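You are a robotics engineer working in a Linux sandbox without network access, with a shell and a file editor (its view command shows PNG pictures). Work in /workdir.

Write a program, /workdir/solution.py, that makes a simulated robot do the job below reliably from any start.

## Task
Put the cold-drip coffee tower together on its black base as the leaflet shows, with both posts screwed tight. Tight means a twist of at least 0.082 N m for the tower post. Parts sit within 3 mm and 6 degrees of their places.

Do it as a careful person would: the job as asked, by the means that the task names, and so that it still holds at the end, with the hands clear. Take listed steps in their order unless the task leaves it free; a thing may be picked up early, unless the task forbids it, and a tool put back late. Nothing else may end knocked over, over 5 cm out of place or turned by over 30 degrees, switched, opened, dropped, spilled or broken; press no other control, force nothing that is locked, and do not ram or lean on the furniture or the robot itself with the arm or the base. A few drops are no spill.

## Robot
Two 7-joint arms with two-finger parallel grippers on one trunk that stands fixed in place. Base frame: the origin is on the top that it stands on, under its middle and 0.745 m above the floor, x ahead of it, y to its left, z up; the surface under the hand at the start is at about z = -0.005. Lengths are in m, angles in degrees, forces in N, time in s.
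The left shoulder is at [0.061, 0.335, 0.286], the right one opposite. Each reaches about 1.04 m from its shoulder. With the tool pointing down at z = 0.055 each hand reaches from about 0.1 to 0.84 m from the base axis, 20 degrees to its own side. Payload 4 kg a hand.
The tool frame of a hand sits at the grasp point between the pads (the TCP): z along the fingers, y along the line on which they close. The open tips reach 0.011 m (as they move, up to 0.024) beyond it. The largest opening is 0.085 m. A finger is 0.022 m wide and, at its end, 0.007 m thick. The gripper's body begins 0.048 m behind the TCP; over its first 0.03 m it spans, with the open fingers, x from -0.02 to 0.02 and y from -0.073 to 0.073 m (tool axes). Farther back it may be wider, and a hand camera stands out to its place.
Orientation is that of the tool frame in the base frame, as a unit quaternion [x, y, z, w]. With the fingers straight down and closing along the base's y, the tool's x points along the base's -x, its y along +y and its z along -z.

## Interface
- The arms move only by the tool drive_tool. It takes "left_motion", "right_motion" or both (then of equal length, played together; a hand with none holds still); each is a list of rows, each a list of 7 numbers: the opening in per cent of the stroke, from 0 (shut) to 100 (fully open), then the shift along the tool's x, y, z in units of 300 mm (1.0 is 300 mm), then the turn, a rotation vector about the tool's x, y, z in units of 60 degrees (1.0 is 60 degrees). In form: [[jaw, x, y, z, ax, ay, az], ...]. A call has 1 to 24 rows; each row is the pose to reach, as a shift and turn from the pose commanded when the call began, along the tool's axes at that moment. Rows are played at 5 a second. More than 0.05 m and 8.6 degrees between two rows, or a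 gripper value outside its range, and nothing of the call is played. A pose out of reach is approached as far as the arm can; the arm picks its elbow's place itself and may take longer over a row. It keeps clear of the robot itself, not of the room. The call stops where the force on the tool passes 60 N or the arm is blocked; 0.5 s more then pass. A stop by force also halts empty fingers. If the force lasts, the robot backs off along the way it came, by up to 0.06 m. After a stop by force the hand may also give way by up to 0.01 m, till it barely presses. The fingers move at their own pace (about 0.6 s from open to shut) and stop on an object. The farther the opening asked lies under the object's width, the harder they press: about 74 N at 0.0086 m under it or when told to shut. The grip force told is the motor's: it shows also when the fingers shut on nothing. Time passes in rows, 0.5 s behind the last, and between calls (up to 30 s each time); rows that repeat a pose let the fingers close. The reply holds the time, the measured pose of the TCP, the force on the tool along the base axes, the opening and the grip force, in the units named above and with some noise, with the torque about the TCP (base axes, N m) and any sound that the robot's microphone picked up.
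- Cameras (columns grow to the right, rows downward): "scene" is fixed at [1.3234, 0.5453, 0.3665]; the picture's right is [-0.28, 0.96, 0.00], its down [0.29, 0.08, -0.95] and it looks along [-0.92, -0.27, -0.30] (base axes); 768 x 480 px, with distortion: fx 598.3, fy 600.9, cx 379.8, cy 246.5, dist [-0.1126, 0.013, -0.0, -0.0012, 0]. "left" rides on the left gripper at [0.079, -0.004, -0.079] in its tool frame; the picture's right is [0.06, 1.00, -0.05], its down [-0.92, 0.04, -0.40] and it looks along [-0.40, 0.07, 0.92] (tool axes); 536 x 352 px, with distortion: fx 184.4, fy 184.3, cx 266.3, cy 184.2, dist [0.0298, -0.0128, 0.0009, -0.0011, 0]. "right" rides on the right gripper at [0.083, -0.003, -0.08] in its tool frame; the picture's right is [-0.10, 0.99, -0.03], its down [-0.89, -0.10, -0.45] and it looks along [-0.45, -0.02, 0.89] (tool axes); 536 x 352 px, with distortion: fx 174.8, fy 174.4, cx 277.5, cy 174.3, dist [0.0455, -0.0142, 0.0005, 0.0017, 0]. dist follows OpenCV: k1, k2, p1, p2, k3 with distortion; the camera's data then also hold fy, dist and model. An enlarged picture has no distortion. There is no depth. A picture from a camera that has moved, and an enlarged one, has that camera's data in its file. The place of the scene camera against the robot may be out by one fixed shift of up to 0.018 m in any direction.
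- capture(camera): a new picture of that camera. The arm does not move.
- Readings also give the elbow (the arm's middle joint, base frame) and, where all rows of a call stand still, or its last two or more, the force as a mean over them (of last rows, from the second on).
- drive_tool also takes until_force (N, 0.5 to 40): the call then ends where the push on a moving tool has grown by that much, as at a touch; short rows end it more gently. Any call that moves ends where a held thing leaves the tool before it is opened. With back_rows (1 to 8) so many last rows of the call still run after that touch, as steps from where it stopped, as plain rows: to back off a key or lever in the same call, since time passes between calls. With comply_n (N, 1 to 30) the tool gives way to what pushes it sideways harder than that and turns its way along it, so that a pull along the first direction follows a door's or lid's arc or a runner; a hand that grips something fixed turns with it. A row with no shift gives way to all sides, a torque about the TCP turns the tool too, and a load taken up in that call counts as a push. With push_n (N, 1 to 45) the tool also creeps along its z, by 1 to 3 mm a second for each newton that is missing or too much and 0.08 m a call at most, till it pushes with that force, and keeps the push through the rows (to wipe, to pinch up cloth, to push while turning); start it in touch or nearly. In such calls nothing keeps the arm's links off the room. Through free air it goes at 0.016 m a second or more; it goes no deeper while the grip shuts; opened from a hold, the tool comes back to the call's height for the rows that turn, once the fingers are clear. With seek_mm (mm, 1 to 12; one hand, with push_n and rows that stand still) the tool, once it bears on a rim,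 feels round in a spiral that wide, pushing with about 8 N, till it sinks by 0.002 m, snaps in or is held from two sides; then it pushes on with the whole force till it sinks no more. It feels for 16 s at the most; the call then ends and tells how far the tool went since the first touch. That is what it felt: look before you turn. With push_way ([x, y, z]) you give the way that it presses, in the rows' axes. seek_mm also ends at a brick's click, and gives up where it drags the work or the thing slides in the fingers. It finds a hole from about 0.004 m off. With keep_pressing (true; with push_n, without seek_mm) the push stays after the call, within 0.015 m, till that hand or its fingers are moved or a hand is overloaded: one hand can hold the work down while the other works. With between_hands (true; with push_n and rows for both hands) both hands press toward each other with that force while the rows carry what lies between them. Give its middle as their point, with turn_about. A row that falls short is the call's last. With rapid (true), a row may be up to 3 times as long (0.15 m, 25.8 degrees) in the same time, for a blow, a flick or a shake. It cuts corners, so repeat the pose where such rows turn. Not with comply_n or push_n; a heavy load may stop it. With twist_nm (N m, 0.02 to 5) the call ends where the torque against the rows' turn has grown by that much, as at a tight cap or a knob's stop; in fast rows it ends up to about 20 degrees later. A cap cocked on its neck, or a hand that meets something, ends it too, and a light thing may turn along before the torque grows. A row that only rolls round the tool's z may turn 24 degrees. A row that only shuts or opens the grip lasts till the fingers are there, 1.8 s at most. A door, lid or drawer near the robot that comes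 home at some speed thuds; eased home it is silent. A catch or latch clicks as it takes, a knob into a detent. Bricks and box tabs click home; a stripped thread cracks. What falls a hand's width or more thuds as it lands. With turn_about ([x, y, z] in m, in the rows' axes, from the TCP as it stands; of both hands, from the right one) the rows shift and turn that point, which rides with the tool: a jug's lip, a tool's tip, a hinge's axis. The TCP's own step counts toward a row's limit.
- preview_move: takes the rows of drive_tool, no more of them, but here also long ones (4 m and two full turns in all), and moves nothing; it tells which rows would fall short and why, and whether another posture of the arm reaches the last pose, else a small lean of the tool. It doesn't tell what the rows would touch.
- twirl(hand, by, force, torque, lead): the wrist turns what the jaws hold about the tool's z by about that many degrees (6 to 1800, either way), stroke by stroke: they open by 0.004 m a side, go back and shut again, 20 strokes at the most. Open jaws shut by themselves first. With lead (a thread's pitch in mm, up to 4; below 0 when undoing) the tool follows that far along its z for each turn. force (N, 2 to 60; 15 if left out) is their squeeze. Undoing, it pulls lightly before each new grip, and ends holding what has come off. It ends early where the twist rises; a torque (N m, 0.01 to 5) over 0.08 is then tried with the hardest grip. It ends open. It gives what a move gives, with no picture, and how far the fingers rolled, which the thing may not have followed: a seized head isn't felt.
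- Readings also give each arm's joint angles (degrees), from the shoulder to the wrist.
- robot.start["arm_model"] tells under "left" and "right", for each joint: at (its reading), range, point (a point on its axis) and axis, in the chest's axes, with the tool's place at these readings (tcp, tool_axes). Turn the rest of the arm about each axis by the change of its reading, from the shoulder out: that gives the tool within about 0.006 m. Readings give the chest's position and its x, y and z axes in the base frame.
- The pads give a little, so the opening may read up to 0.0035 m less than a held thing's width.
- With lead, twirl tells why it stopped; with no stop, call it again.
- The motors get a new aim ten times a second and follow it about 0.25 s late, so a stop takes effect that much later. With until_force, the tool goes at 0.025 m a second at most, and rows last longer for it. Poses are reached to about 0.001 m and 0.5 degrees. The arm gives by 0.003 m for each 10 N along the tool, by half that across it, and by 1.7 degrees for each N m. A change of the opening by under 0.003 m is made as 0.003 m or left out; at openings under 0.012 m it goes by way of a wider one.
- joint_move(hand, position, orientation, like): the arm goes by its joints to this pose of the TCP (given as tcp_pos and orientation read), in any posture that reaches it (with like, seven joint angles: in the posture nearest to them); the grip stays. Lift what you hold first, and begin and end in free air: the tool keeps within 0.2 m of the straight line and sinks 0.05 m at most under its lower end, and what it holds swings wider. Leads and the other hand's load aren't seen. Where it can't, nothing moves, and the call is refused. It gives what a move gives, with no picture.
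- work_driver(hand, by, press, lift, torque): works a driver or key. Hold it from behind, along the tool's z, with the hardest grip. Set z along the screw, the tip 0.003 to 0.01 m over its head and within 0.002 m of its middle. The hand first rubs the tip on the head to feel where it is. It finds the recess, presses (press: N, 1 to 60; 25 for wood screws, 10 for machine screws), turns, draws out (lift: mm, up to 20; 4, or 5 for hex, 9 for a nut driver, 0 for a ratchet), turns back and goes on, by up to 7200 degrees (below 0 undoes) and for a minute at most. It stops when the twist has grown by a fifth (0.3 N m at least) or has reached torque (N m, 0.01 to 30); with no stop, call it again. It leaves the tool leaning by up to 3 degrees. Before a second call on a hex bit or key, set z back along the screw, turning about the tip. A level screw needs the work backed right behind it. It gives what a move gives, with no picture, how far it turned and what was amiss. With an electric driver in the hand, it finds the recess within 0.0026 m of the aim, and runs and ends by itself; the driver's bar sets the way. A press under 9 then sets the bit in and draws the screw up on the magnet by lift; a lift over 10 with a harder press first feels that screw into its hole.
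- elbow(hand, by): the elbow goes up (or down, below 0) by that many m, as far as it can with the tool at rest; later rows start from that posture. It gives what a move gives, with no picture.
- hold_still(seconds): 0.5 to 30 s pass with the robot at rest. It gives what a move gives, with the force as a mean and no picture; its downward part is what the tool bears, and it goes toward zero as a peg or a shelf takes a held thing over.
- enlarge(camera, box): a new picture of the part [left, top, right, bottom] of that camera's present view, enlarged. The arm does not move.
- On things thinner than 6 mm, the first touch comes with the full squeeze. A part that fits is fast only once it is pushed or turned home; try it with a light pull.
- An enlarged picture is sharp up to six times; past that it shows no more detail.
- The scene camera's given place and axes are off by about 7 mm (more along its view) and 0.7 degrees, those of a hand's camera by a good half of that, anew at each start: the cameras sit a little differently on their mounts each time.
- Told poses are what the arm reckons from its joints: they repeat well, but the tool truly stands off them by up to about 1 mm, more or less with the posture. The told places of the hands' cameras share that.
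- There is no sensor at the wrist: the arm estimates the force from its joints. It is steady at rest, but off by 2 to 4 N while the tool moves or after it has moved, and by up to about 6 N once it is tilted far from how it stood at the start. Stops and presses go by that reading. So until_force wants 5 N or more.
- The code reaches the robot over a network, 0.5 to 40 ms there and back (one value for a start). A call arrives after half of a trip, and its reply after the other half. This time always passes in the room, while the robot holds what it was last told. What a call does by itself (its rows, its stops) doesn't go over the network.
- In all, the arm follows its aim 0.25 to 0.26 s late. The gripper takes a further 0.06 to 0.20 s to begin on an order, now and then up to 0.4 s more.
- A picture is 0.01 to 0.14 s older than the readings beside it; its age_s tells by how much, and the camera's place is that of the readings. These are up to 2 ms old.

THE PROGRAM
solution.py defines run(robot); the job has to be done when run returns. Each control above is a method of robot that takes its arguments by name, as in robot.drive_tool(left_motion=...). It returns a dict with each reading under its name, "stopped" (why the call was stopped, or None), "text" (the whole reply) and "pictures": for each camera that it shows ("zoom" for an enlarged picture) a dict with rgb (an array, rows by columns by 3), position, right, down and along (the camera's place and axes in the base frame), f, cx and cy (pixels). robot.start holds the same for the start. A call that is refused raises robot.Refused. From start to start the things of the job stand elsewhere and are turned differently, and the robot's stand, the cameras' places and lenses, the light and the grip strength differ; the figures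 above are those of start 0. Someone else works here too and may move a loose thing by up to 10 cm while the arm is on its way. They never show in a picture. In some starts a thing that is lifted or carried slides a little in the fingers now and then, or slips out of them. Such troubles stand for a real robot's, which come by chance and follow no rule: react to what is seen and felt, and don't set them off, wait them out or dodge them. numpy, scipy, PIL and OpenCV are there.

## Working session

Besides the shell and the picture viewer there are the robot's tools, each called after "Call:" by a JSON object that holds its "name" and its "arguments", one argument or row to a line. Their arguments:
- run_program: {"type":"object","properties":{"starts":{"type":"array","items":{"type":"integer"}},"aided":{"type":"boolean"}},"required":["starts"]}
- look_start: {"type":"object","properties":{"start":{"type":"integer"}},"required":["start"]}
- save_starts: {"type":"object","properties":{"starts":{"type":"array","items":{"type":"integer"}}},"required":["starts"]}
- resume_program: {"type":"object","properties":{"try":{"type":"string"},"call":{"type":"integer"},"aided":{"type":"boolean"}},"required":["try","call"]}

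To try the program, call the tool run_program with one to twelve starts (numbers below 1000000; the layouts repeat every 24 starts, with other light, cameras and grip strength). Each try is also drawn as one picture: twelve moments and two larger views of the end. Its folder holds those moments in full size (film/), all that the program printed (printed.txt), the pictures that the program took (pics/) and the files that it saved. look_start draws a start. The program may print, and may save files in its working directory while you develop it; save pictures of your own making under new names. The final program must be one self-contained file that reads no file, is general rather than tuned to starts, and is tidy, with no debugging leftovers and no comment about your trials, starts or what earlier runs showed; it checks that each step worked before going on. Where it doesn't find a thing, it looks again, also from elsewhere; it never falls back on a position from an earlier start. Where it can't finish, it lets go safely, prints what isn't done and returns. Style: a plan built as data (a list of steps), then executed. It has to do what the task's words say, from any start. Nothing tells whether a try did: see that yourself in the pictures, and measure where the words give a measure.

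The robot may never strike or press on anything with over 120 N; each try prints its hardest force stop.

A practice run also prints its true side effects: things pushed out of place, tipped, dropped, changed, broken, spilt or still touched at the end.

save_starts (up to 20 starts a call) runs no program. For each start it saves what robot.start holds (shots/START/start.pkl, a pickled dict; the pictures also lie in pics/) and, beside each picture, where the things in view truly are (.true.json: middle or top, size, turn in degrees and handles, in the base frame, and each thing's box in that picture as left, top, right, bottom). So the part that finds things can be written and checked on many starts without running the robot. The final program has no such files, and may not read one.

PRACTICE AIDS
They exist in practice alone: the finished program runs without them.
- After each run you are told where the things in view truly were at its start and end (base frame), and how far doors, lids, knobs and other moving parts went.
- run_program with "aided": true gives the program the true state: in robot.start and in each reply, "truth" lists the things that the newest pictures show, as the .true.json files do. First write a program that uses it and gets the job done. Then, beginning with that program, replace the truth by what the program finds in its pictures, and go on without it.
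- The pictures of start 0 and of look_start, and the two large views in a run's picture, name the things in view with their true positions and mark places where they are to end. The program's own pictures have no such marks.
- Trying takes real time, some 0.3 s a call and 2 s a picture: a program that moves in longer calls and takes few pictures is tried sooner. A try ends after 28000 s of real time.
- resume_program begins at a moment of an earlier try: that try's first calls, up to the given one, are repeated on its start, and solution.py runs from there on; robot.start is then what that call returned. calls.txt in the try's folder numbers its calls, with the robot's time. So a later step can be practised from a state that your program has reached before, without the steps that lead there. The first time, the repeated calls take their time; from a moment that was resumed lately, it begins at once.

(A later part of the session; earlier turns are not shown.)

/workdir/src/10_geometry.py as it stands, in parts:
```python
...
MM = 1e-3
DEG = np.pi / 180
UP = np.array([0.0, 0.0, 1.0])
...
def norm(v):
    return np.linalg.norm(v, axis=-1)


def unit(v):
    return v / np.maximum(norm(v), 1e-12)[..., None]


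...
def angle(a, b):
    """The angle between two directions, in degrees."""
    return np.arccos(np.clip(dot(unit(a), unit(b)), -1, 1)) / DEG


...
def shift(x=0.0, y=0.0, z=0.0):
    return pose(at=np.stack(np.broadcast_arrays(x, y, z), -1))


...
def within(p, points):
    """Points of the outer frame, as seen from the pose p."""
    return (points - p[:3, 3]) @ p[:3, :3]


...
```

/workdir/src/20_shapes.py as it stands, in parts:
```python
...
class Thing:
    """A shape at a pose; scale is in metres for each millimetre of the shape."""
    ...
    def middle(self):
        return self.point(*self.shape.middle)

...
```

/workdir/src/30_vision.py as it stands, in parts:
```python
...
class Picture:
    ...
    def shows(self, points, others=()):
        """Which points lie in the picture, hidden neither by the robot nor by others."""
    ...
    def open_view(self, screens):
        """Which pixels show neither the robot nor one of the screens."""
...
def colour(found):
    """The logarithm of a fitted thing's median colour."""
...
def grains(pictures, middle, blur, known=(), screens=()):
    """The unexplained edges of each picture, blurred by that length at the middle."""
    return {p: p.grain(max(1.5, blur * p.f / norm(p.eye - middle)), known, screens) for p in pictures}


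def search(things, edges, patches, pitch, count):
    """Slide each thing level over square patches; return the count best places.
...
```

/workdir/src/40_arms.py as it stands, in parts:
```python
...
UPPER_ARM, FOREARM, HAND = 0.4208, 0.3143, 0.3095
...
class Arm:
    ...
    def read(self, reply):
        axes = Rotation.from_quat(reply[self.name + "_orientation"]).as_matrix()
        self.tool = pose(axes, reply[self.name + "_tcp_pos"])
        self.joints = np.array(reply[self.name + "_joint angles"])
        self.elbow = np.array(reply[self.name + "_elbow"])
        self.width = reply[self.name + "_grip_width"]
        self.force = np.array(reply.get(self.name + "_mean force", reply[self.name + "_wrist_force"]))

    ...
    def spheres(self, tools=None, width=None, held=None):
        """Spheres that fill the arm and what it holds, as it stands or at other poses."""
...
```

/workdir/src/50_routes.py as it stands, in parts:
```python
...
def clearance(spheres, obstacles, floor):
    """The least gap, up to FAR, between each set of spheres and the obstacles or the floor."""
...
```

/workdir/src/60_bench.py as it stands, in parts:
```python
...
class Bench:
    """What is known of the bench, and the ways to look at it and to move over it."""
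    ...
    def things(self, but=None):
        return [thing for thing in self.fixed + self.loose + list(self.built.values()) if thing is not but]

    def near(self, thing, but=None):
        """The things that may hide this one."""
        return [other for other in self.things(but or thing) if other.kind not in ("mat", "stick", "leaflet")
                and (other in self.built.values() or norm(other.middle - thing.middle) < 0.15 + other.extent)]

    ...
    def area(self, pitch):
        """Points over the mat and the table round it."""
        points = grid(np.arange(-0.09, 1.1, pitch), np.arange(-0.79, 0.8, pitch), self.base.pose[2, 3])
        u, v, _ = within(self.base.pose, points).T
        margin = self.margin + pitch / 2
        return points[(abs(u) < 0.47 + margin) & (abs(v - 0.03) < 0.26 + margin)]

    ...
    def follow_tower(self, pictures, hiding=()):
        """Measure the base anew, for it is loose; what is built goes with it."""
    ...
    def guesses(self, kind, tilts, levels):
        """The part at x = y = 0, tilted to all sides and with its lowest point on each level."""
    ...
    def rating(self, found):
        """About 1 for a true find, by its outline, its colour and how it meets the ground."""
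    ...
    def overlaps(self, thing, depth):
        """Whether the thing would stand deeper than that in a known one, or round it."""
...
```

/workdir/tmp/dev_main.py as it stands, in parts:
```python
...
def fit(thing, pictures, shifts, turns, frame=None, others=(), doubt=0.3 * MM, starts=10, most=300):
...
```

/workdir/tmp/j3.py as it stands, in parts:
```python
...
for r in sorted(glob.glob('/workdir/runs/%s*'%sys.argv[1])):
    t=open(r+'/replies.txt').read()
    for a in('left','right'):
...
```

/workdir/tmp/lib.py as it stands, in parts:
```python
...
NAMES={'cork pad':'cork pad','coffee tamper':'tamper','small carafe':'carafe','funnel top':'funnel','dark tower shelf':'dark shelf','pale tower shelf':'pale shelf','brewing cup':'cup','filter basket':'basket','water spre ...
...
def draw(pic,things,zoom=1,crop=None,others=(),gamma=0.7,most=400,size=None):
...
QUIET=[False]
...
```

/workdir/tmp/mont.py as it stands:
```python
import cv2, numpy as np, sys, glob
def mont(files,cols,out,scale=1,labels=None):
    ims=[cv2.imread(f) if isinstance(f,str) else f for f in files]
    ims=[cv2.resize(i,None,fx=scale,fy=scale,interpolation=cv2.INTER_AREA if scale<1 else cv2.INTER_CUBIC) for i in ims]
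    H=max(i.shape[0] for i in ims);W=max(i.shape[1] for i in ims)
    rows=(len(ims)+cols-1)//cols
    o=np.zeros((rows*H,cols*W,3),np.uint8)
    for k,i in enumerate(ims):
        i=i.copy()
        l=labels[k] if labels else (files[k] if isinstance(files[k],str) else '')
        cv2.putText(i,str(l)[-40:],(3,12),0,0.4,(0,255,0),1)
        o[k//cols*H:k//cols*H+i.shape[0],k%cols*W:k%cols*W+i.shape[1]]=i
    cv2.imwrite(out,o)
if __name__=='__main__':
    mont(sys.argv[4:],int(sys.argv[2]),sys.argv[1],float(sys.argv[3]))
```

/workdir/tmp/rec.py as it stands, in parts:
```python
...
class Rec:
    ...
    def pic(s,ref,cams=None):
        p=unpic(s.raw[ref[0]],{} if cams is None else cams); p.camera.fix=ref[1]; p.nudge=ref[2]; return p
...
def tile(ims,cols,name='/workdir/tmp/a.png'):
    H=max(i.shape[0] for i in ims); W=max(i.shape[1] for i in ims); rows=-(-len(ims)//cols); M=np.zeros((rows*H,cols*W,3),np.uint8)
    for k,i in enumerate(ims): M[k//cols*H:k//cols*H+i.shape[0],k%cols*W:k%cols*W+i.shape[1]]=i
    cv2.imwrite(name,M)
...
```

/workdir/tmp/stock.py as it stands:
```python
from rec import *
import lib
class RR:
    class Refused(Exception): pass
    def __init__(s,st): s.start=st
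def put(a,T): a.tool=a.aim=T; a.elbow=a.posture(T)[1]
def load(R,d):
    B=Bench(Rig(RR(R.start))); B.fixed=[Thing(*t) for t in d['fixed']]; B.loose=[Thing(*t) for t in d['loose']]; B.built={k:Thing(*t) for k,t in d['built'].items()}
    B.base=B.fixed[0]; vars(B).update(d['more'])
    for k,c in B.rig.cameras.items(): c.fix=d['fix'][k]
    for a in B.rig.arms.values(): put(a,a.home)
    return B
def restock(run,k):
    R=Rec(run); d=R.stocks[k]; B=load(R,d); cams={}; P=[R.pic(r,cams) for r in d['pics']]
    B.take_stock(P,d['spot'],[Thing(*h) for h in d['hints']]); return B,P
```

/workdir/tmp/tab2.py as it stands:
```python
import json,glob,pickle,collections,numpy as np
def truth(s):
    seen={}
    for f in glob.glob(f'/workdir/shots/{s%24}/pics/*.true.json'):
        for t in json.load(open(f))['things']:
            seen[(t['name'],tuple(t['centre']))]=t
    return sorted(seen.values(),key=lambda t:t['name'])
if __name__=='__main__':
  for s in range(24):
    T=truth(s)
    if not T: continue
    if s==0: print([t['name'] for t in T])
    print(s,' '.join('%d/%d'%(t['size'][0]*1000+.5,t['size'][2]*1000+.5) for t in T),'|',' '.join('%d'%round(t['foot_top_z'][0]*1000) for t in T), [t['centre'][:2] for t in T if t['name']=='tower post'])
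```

```bash
cd /workdir/runs/020_start1; grep -v "sits\|lower\|settled\|alike\|  tower\|found lid\|anchor" log.txt | cut -c1-170 | head -120; grep -A1 "\] elbow" replies.txt | head -2 | cut -c1-700
```

```text
[685 1066s 1r] scale 100.07
[685 1066s 1r] flask right 0 -0.00 0.57
[688 1072s 5r]   sight 0.72 1.00 1.25 [ 0.6 -0.5 -0.1]
[691 1074s 7r]   sight 0.70 1.00 1.23 [0.1 0.3 0.2]
[694 1077s 12r]   grip 56.30 56.04
[701 1085s 26r]   held 0.64 0.64 1.72 [ 0.05  0.12 -0.45  0.06  0.04 -0.  ]
[702 1088s 29r] DROP flask [400. -31. 330.] base [419. -10.  16.]
[704 1091s 33r] TROUBLE put the flask it has slipped out of the fingers (practice)
[705 1092s 44r] TROUBLE look over the bench the move was stopped in row 6 (right hand): the held thing left the tool; the commanded pose is now the measured one
[719 1106s 58r]    elbow [-52. -65.  10.] [-38. -51.   6.]
[731 1117s 67r]    elbow [-137.  -69.   61.] [-32. -28.   4.]
[763 1142s 87r]    elbow [-3. 50.  9.] [-2. 41.  5.]
[770 1148s 92r]    elbow [-24.  89.  22.] [-23.  86.  20.]
[801 1170s 113r] DISPLACED carafe 0.96 2.22
[801 1170s 116r] DISPLACED valve 0.26 5.83
[801 1170s 117r] found carafe 1.04 [404. -33.  75.] 2.53
[801 1170s 220r] WRONG funnel [0.403, -0.033, 0.109] 0 (array([408., -34., 110.]), 0)
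[801 1170s 220r] WRONG valve [0.241, -0.066, 0.017] 90 None
[801 1170s 220r] WRONG flask [0.287, -0.104, 0.029] 77 None
[801 1170s 222r] TROUBLE put the carafe there is no way to take it
[833 1220s 254r]    elbow [-37. -65.  20.] [-16. -34.   5.]
[868 1245s 275r]    elbow [-46.  91.  22.] [-17.  43.   5.]
[901 1265s 296r] DISPLACED funnel 0.86 1.78
[901 1265s 299r] found carafe 0.96 [403. -33.  74.] 1.14
[901 1265s 395r] found funnel 0.76 [475. 424. 291.] 89.86
[901 1265s 395r] WRONG funnel [0.403, -0.033, 0.109] 0 (array([475., 424., 291.]), 90)
[901 1265s 395r] WRONG valve [0.241, -0.066, 0.017] 90 None
[901 1265s 395r] WRONG flask [0.287, -0.104, 0.029] 77 None
[901 1265s 396r] carafe left 78 1.25 7.68
[904 1304s 413r]    elbow [ -56. -155.   72.] [-12. -44.   5.]
[905 1306s 418r] TROUBLE put the carafe the move was stopped in row 6 (left hand): the force on the tool passed its limit at 60 N (the readings are from after the stop); 
[931 1334s 442r]    elbow [-118.  -31.   36.] [-47. -19.   5.]
[943 1338s 447r]    elbow [-35. -40.   5.] [-29. -34.   3.]
[954 1343s 452r]    elbow [-40. -47.   8.] [-28. -35.   4.]
[970 1360s 463r]    elbow [-49.  42.   8.] [-36.  32.   4.]
[980 1366s 469r]    elbow [-73.  39.  20.] [-46.  27.   8.]
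[1014 1393s 601r] found funnel 0.77 [476. 423. 291.] 89.88
[1014 1393s 601r] found carafe 0.74 [403. -33.  74.] 1.69
[1014 1393s 669r] found flask 0.70 [-71.  24.  51.] 140.70
[1014 1393s 669r] WRONG funnel [0.403, -0.033, 0.109] 0 (array([476., 423., 291.]), 90)
[1014 1393s 669r] WRONG valve [0.241, -0.066, 0.017] 90 None
[1014 1393s 669r] WRONG flask [0.287, -0.104, 0.029] 77 (array([-71.,  24.,  51.]), 141)
[1014 1393s 670r] carafe left 78 1.25 9.98
[1017 1432s 689r]    elbow [ -59. -143.   65.] [-13. -41.   4.]
[1018 1434s 694r] TROUBLE put the carafe the move was stopped in row 9 (left hand): the force on the tool passed its limit at 60 N (the readings are from after the stop);
[1033 1452s 710r]    elbow [-59. -25.   6.] [-54. -23.   5.]
[1045 1459s 716r]    elbow [-119.  -31.   35.] [-48. -19.   5.]
[1056 1464s 721r]    elbow [-51. -67.  16.] [-25. -37.   4.]
[1093 1488s 742r]    elbow [-37.  46.   7.] [-29.  37.   5.]
[1128 1509s 768r] DISPLACED spreader 1.03 3.01
[1128 1509s 769r] found spreader 1.01 [410. -34. 211.] 0.70
[1128 1509s 770r] found carafe 0.86 [404. -33.  75.] 1.97
[1128 1509s 949r] WRONG funnel [0.403, -0.033, 0.109] 0 None
[1128 1509s 949r] WRONG valve [0.241, -0.066, 0.017] 90 None
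[1128 1509s 949r] WRONG flask [0.287, -0.104, 0.029] 77 None
[1128 1509s 950r] carafe left -69 -2.90 12.56
[1128 1509s 950r] TROUBLE put the carafe there is no free way for the arm
[1151 1556s 985r]    elbow [-125.  -49.   40.] [-46. -26.   5.]
[1163 1560s 991r]    elbow [-30. -48.  13.] [-16. -29.   4.]
[1190 1581s 1011r]    elbow [-7. 63.  8.] [-5. 49.  5.]
[1202 1588s 1019r]    elbow [-59.  34.  14.] [-33.  22.   5.]
[1238 1612s 1050r] found spreader 1.01 [409. -34. 211.] 0.78
[1238 1612s 1050r] found carafe 0.80 [404. -33.  74.] 3.06
[1238 1612s 1196r] found funnel 0.59 [274. 575. 291.] 90.46
[1238 1612s 1196r] WRONG funnel [0.403, -0.033, 0.109] 0 (array([274., 575., 291.]), 90)
[1238 1612s 1196r] WRONG valve [0.241, -0.066, 0.017] 90 None
[1238 1612s 1196r] WRONG flask [0.287, -0.104, 0.029] 77 None
[1238 1612s 1197r] carafe left -69 -2.90 13.21
[1238 1612s 1197r] TROUBLE put the carafe there is no free way for the arm
[1260 1658s 1235r]    elbow [-108. -101.   53.] [-26. -37.   4.]
[1272 1662s 1241r]    elbow [-37. -36.   8.] [-27. -28.   5.]
[1297 1682s 1261r]    elbow [-14.  57.   8.] [-9. 45.  5.]
[1309 1690s 1269r]    elbow [-52.  77.  24.] [-19.  36.   5.]
[1345 1715s 1302r] found spreader 0.99 [410. -35. 211.] 3.34
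[1345 1715s 1421r] found carafe 0.75 [404. -34.  75.] 2.49
[1345 1715s 1421r] found funnel 0.73 [270. 569. 294.] 89.73
[1345 1715s 1454r] found flask 0.60 [ 773. -807.   39.] 45.33
[1345 1715s 1454r] WRONG funnel [0.403, -0.033, 0.109] 0 (array([270., 569., 294.]), 90)
[1345 1715s 1454r] WRONG valve [0.241, -0.066, 0.017] 90 None
[1345 1715s 1454r] WRONG flask [0.287, -0.104, 0.029] 77 (array([ 773., -807.,   39.]), 45)
[1345 1715s 1454r] GIVEN UP {'carafe', 'funnel'}
[1345 1715s 1455r] spreader left -69 -10.12 17.20
[1349 1757s 1487r] TROUBLE put the spreader the arm does not reach there
[1350 1758s 1491r] TROUBLE look over the bench the move was stopped in row 3 (left hand): the held thing left the tool; the commanded pose is now the measured one
[1376 1783s 1513r]    elbow [-86. -81.  42.] [-23. -31.   4.]
[1388 1787s 1518r]    elbow [-32. -38.   8.] [-22. -29.   4.]
[1413 1805s 1534r]    elbow [-24.  57.  10.] [-16.  42.   5.]
[1424 1810s 1539r]    elbow [-45.  39.  10.] [-25.  25.   3.]
[1459 1834s 1568r] found spreader 0.93 [410. -34. 211.] 1.15
[1459 1834s 1719r] found flask 0.62 [ 787. -761.   39.] 43.64
[1459 1834s 1719r] WRONG carafe [0.403, -0.033, 0.073] 0 None
[1459 1834s 1719r] WRONG funnel [0.403, -0.033, 0.109] 0 None
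[1459 1834s 1719r] WRONG valve [0.241, -0.066, 0.017] 90 None
[1459 1834s 1719r] WRONG flask [0.287, -0.104, 0.029] 77 (array([ 787., -761.,   39.]), 44)
[1459 1834s 1719r] spreader left -78 -7.58 12.19
[1462 1873s 1752r] TROUBLE put the spreader the arm does not reach there
[1464 1878s 1760r] TROUBLE look over the bench the arm does not reach there
[1489 1899s 1785r]    elbow [ -47. -105.   27.] [-15. -46.   4.]
[1526 1922s 1810r]    elbow [-16.  47.   8.] [-10.  36.   4.]
[1538 1928s 1818r]    elbow [-45.  51.  14.] [-27.  34.   6.]
[1573 1951s 1849r] found spreader 0.98 [410. -35. 211.] 2.79
[1573 1951s 1998r] found flask 0.65 [ 786. -760.   37.] 41.04
[1573 1951s 1998r] WRONG carafe [0.403, -0.033, 0.073] 0 None
[1573 1951s 1998r] WRONG funnel [0.403, -0.033, 0.109] 0 None
[1573 1951s 1998r] WRONG valve [0.241, -0.066, 0.017] 90 None
[1573 1951s 1998r] WRONG flask [0.287, -0.104, 0.029] 77 (array([ 786., -760.,   37.]), 41)
[1573 1951s 1999r] spreader left -78 -7.58 14.60
[1575 1988s 2021r]    elbow [-23. -73.  14.] [-13. -49.   6.]
[1577 1991s 2036r] TROUBLE put the spreader the arm does not reach there
[1579 1996s 2043r] TROUBLE look over the bench the arm does not reach there
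[1604 2015s 2069r]    elbow [-85. -56.  22.] [-37. -31.   4.]
[1616 2019s 2077r]    elbow [-28. -46.   8.] [-20. -36.   4.]
[1642 2041s 2099r]    elbow [ 2. 69.  9.] [ 2. 49.  4.]
[1654 2047s 2108r]    elbow [-31.  63.  12.] [-17.  38.   5.]
[1690 2071s 2143r] found spreader 0.96 [409. -35. 211.] 0.80
[1690 2071s 2280r] WRONG carafe [0.403, -0.033, 0.073] 0 None
[1690 2071s 2280r] WRONG funnel [0.403, -0.033, 0.109] 0 None
[1690 2071s 2280r] WRONG valve [0.241, -0.066, 0.017] 90 None
[1690 2071s 2280r] WRONG flask [0.287, -0.104, 0.029] 77 None
[1690 2071s 2280r] spreader left -78 -7.58 13.97
[719] elbow {'hand': 'left', 'by': 0.01970432959196044} 
    t: 1105.9 | left_tcp_pos: [0.3914, 0.1351, 0.3748] | left_orientation: [0.792, 0.61, 0.019, 0.02] | left_wrist_force: [2.6, 1.4, 1.3] | left_moment: [-0.27, 0.33, -0.17] | left_grip_width: 0.0851 | left_grasp_force: 0.1 | left_joint angles: [-9.4, 12.7, -51.5, 84.7, 11.6, 84.7, -117.2] | left_elbow: [0.145, 0.352, 0.6972] | right_tcp_pos: [0.2702, -0.62, 0.3997] | right_orientation: [0.866, -0.501, -0.002, 0.002] | right_wrist_force: [1.2, 0.1, -3.2] | right_moment: [-0.01, 0.14, 0.09] | right_grip_width: 0.0504 | right_grasp_force: 0.0 | right_joint angles: [-50.6, 6.0, 4.0, 83.1, -0.2, 91.1, -5.6] | right_elbow: [0.0841, -0.3668, 0.704] | chest position: [0.0001, -0.0, 0.2858] | chest 
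```

View /workdir/runs/020_start1/film.png

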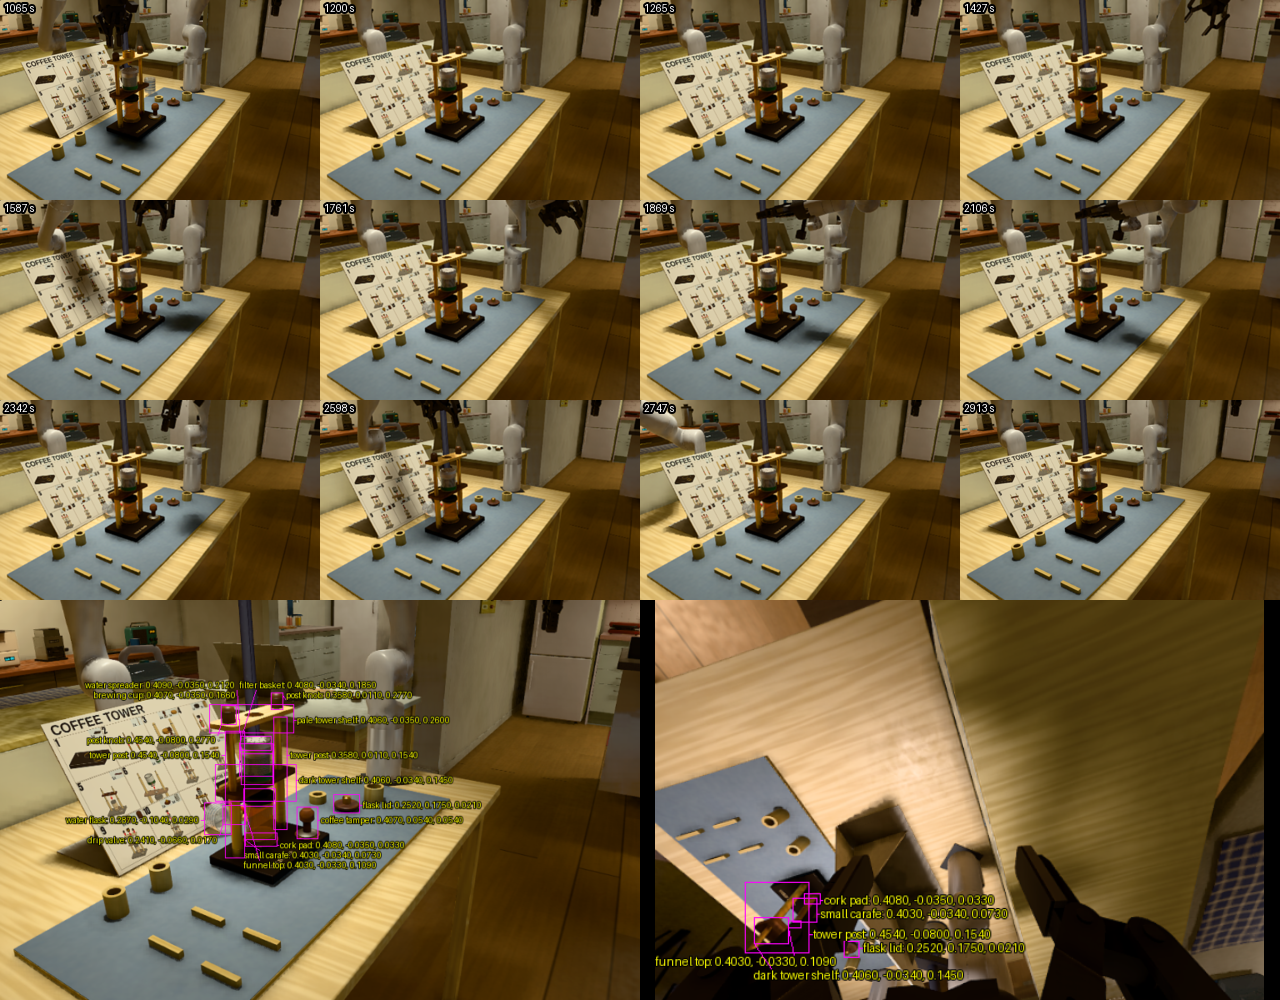

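```bash
cd /workdir/tmp; cat >> stock.py <<'E'
def reply(R,n):
    txt=open(R.dir+'/replies.txt').read().split('\n[%d] '%n)[1].split('\n')[1]; rep={}
    for item in txt.split(' | '):
        if ': ' in item:
            k,v=item.strip().split(': ',1)
            try: rep[k]=eval(v)
            except: rep[k]=v
    return rep
def crops(R,k,at,size=200,scale=0.6,things=()):
    cams={}; ims=[]
    for p in [R.pic(r,cams) for r in R.stocks[k]['pics']]:
        if p.shows(np.array([at])).all(): ims.append(draw(p,things,crop=Thing('base',shift(*at),scale*MM),size=size))
    return ims
E
cat > t.py <<'E'
from stock import *
R=Rec('020_start1'); B=load(R,R.stocks[2])
for n in (905,1018):
    r=reply(R,n); a=B.rig.arms['left']; a.read(r); print(a.tool[:3].round(3),a.joints,a.elbow,a.force,r['left_moment'],'wrist',a.tool[:3,3]-HAND*a.tool[:3,2])
    F=a.force; M=np.array(r['left_moment']); p=a.tool[:3,3]+np.cross(F,M)/(F@F); print('line of force',p.round(3),within(a.tool,p).round(3),unit(F)@a.tool[:3,:3])
    print(sorted((round(float(clearance(a.spheres(),[t],-1)/MM)),t.kind) for t in B.things())[:3],(a.spheres()[:,2]-a.spheres()[:,3]).min()-B.floor)
ims=crops(R,0,(0.26,-0.085,0.02))[:6]
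B=load(R,R.stocks[0]); cams={}; sc=[t for t in B.things() if t.middle[2]>B.floor+0.11]
for p in [R.pic(r,cams) for r in R.stocks[0]['pics']][3:]:
    im=(p.rgb[:,:,::-1]*(0.3+0.7*p.open_view(sc))[...,None]).astype(np.uint8); ims.append(cv2.resize(im,(200,140),interpolation=cv2.INTER_AREA))
tile(ims,6)
E
python t.py
```

```text
[[-0.11 -0.72 -0.69  0.4 ]
 [-0.12  0.69 -0.71 -0.03]
 [ 0.99  0.   -0.16  0.28]] [  7.4  54.7 -13.1  77.6 -55.9  98.4 133.7] [0.4  0.29 0.53] [ 5.5 -0.8  7.4] [0.48, -0.4, -0.09] wrist [0.62 0.19 0.33]
line of force [0.44 0.01 0.26] [-0.03  0.01 -0.05] [ 0.73 -0.49 -0.48]
[(-1, 'pale shelf'), (10, 'knob'), (14, 'knob')] 0.23828544500764715
[[-0.11 -0.72 -0.69  0.4 ]
 [-0.11  0.7  -0.71 -0.03]
 [ 0.99  0.   -0.16  0.28]] [  8.1  54.7 -12.   77.5 -56.5  99.  134.2] [0.4  0.29 0.53] [2.8 0.7 8.3] [0.59, -0.31, 0.02] wrist [0.62 0.19 0.33]
line of force [0.44 0.03 0.26] [-0.03  0.02 -0.07] [ 0.89 -0.17 -0.43]
[(0, 'pale shelf'), (5, 'knob'), (11, 'knob')] 0.2376665315565297
```

View /workdir/tmp/a.png

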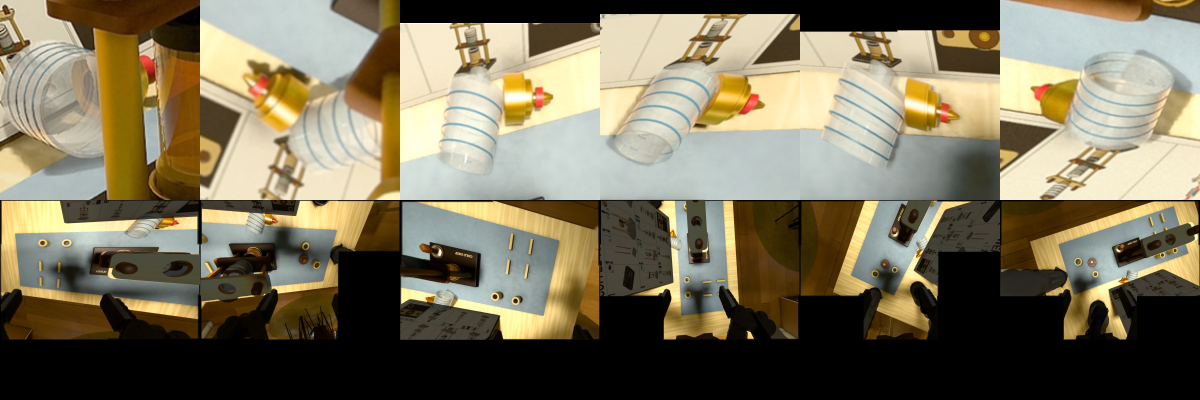

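```bash
cd /workdir/tmp; cat > dbg.py <<'E'
from stock import *
import lib
run,k=sys.argv[1],int(sys.argv[2]); kinds=sys.argv[3].split(',')
lib.note=lambda *a:print(*a) if a[0] in('found','DISPLACED') and a[1] in kinds else None
ref=Bench.refined
def refined(s,t,p,but=None):
    f=ref(s,t,p,but)
    if t.kind in kinds and sys._getframe(1).f_code.co_name!='likeliest': print('  ',t.kind[:4],np.round(t.middle/MM),round(angle(t.axis,UP)),'->',np.round(f.thing.middle/MM),round(angle(f.thing.axis,UP)),'q %.2f r %.2f seen %.1f'%(f.quality,s.rating(f),f.seen),'OV' if s.overlaps(f.thing,3*MM) else '')
    return f
Bench.refined=refined
print([(t['name'],t['centre'],t['tilt']) for t in Rec(run).stocks[k].get('truth',[]) if NAMES.get(t['name']) in kinds])
t0=time.time(); restock(run,k); print(time.time()-t0)
E
python dbg.py 020_start1 0 valve,flask | grep -v "\] 0 ->"
```

```text
[('drip valve', [0.241, -0.066, 0.017], 90), ('water flask', [0.287, -0.104, 0.029], 77)]
DISPLACED valve 0.26095091441951895 5.830508782503738
   valv [124. -51.  27.] 15 -> [122. -53.  28.] 14 q 0.39 r 0.11 seen 4.8 
   valv [61. 12. 51.] 15 -> [61. 10. 56.] 12 q 0.45 r 0.39 seen 2.7 
   valv [236. -93.  47.] 90 -> [234. -92.  45.] 87 q 0.34 r -0.05 seen 8.3 
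   valv [124. -51.  51.] 15 -> [124. -52.  49.] 15 q 0.37 r 0.03 seen 4.3 
   flas [124. -58.  46.] 15 -> [124. -61.  44.] 20 q 0.57 r 0.48 seen 4.4 
   flas [124. -58.  69.] 180 -> [124. -62.  73.] 180 q 0.53 r 0.28 seen 4.1 
   flas [124. -58.  45.] 180 -> [123. -57.  49.] 178 q 0.48 r 0.32 seen 4.6 
   flas [131. -72.  55.] 90 -> [138. -74.  45.] 88 q 0.57 r 0.51 seen 4.1 
   valv [ 271. -107.   45.] 75 -> [ 273. -105.   44.] 89 q 0.48 r 0.04 seen 8.6 
   valv [ 271. -114.   21.] 75 -> [ 270. -113.   20.] 66 q 0.46 r 0.04 seen 9.0 
   valv [ 306. -100.   42.] 60 -> [ 305. -103.   41.] 59 q 0.46 r 0.04 seen 8.4 
   valv [ 285. -114.   21.] 75 -> [ 282. -113.   23.] 80 q 0.47 r 0.04 seen 8.8 
   flas [ 271. -142.   75.] 135 -> [ 272. -141.   75.] 135 q 0.43 r 0.18 seen 8.0 
   flas [ 264. -128.   52.] 150 -> [ 263. -127.   52.] 152 q 0.45 r 0.22 seen 8.6 
   flas [ 271. -121.   33.] 75 -> [ 268. -124.   28.] 78 q 0.53 r 0.34 seen 8.8 
   flas [ 285. -142.   63.] 45 -> [ 284. -143.   63.] 40 q 0.36 r 0.16 seen 8.2 
   flas [ 264. -135.   63.] 45 -> [ 262. -135.   63.] 46 q 0.44 r 0.24 seen 7.8 
117.01400303840637
```

```bash
cd /workdir/tmp; cat > t.py <<'E'
from stock import *
QUIET[0]=True
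R=Rec('020_start1'); d=R.stocks[0]; B=load(R,d); cams={}; P=[R.pic(r,cams) for r in d['pics']]; B.follow_tower(P); del B.built['valve']
sc=[t for t in B.things() if t.middle[2]>B.floor+0.11]
for blur in (3,2,1.3):
  E=grains(P,B.base.middle,blur*MM,B.things(),sc)
  for kind,at,tilts in(('valve',(0.241,-0.066,0.017),[90]),('flask',(0.287,-0.104,0.029),[75,90])):
    for lv in (-23,-28):
        t0=time.time(); pl=search(B.guesses(kind,tilts,[lv]),E,[(0.26,-0.08,0.07)],(7 if blur==3 else 4)*MM,60)
        print(blur,kind,lv,'%.1fs'%(time.time()-t0),[(k,round(norm(p.middle-at)/MM),B.overlaps(p,6*MM),'%.2f'%B.rating(B.refined(p,P))) for k,p in enumerate(pl) if norm(p.middle-at)<10*MM])
print(B.area(0.14)[np.argsort(norm(B.area(0.14)-(0.241,-0.066,0.017)))[:3]],d['spot'])
E
python t.py
```

```text
3 valve -23 0.2s [(16, 7, np.False_, '0.45')]
3 valve -28 0.2s [(11, 9, np.False_, '0.22'), (15, 4, np.False_, '0.48'), (45, 9, np.False_, '0.36')]
3 flask -23 0.5s [(5, 9, np.False_, '0.44'), (17, 8, np.False_, '0.31'), (20, 3, np.False_, '0.30')]
3 flask -28 0.5s [(5, 8, np.False_, '0.37'), (20, 4, np.False_, '0.33')]
2 valve -23 0.4s [(9, 7, np.False_, '0.53'), (12, 8, np.False_, '0.28')]
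2 valve -28 0.4s [(2, 3, np.False_, '0.47'), (15, 4, np.False_, '0.21'), (17, 6, np.False_, '0.18')]
2 flask -23 1.0s [(6, 5, np.False_, '0.79'), (40, 3, np.False_, '0.39')]
2 flask -28 0.9s [(1, 1, np.False_, '0.78'), (23, 4, np.False_, '0.24')]
1.3 valve -23 0.4s [(9, 7, np.False_, '0.53'), (10, 8, np.False_, '0.28')]
1.3 valve -28 0.4s [(0, 3, np.False_, '0.47'), (14, 4, np.False_, '0.21'), (15, 6, np.False_, '0.18')]
1.3 flask -23 1.0s [(6, 5, np.False_, '0.79'), (46, 3, np.False_, '0.39')]
1.3 flask -28 1.0s [(1, 1, np.False_, '0.78'), (20, 4, np.False_, '0.24')]
[[ 0.19 -0.09  0.03]
 [ 0.33 -0.09  0.03]
 [ 0.19  0.05  0.03]] [ 0.46 -0.15  0.38]
```

```bash
cd /workdir/tmp; cat > t.py <<'E'
from stock import *
QUIET[0]=True
R=Rec('020_start1'); d=R.stocks[0]; B=load(R,d); cams={}; P=[R.pic(r,cams) for r in d['pics']]; B.follow_tower(P); del B.built['valve']
sc=[t for t in B.things() if t.middle[2]>B.floor+0.11]
E=grains(P,B.base.middle,2*MM,B.things(),sc); T=[]
for kind,at,tilts in(('valve',(0.241,-0.066,0.017),[90]),('flask',(0.287,-0.104,0.029),[75,90])):
    pl=search(B.guesses(kind,tilts,[-28]),E,[(0.26,-0.08,0.07)],4*MM,60); p=[p for p in pl if norm(p.middle-at)<10*MM][0]; f=B.refined(p,P); T.append(f.thing)
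    tint=colour(f)-B.mat_colour; print(kind,f.quality,B.rating(f),tint.mean(),tint[0]-tint[1],f.thing.middle/MM,[round(float(t.strength.mean()),2) for t in f.traces])
print([np.round(fit(B.base,[p],(2,2,0),(0,0,0),others=B.near(B.base),doubt=0).thing.middle-B.base.middle,4)[:2]/MM for p in P])
ims=crops(R,0,(0.265,-0.085,0.02),300,0.5,T)[2:6]
for p in P[2:6]:
    q=copy.copy(p); g=E[p]; q.rgb=cv2.cvtColor(np.dstack([(np.angle(g)/DEG%360/2),255+0*g.real,np.clip(abs(g)*600,0,255)]).astype(np.uint8),cv2.COLOR_HSV2RGB); ims.append(draw(q,[],crop=Thing('base',shift(0.265,-0.085,0.02),0.5*MM),size=300))
tile(ims,4)
E
python t.py
```

```text
valve 0.7087979771119521 0.47331314636788063 -0.2920358678408113 0.5174058681403197 [240.35 -65.87  15.64] [0.43, 0.53, 0.45, 0.45, 0.51, 0.42, 0.51, 0.48, 0.48]
flask 0.9868324339589134 0.7829766668702445 0.662510089222072 0.056926120405839775 [ 287.49 -103.89   29.64] [0.55, 0.49, 0.52, 0.52, 0.5, 0.56, 0.52, 0.52, 0.56]
[array([ 0.3, -0.3]), array([-0.3,  0.2]), array([ 0.2, -0.1]), array([-0.4,  0.3]), array([0.1, 0.1]), array([-0. , -0.4]), array([-0.5,  0.3]), array([ 0.1, -0.2]), array([0.3, 0.2])]
```

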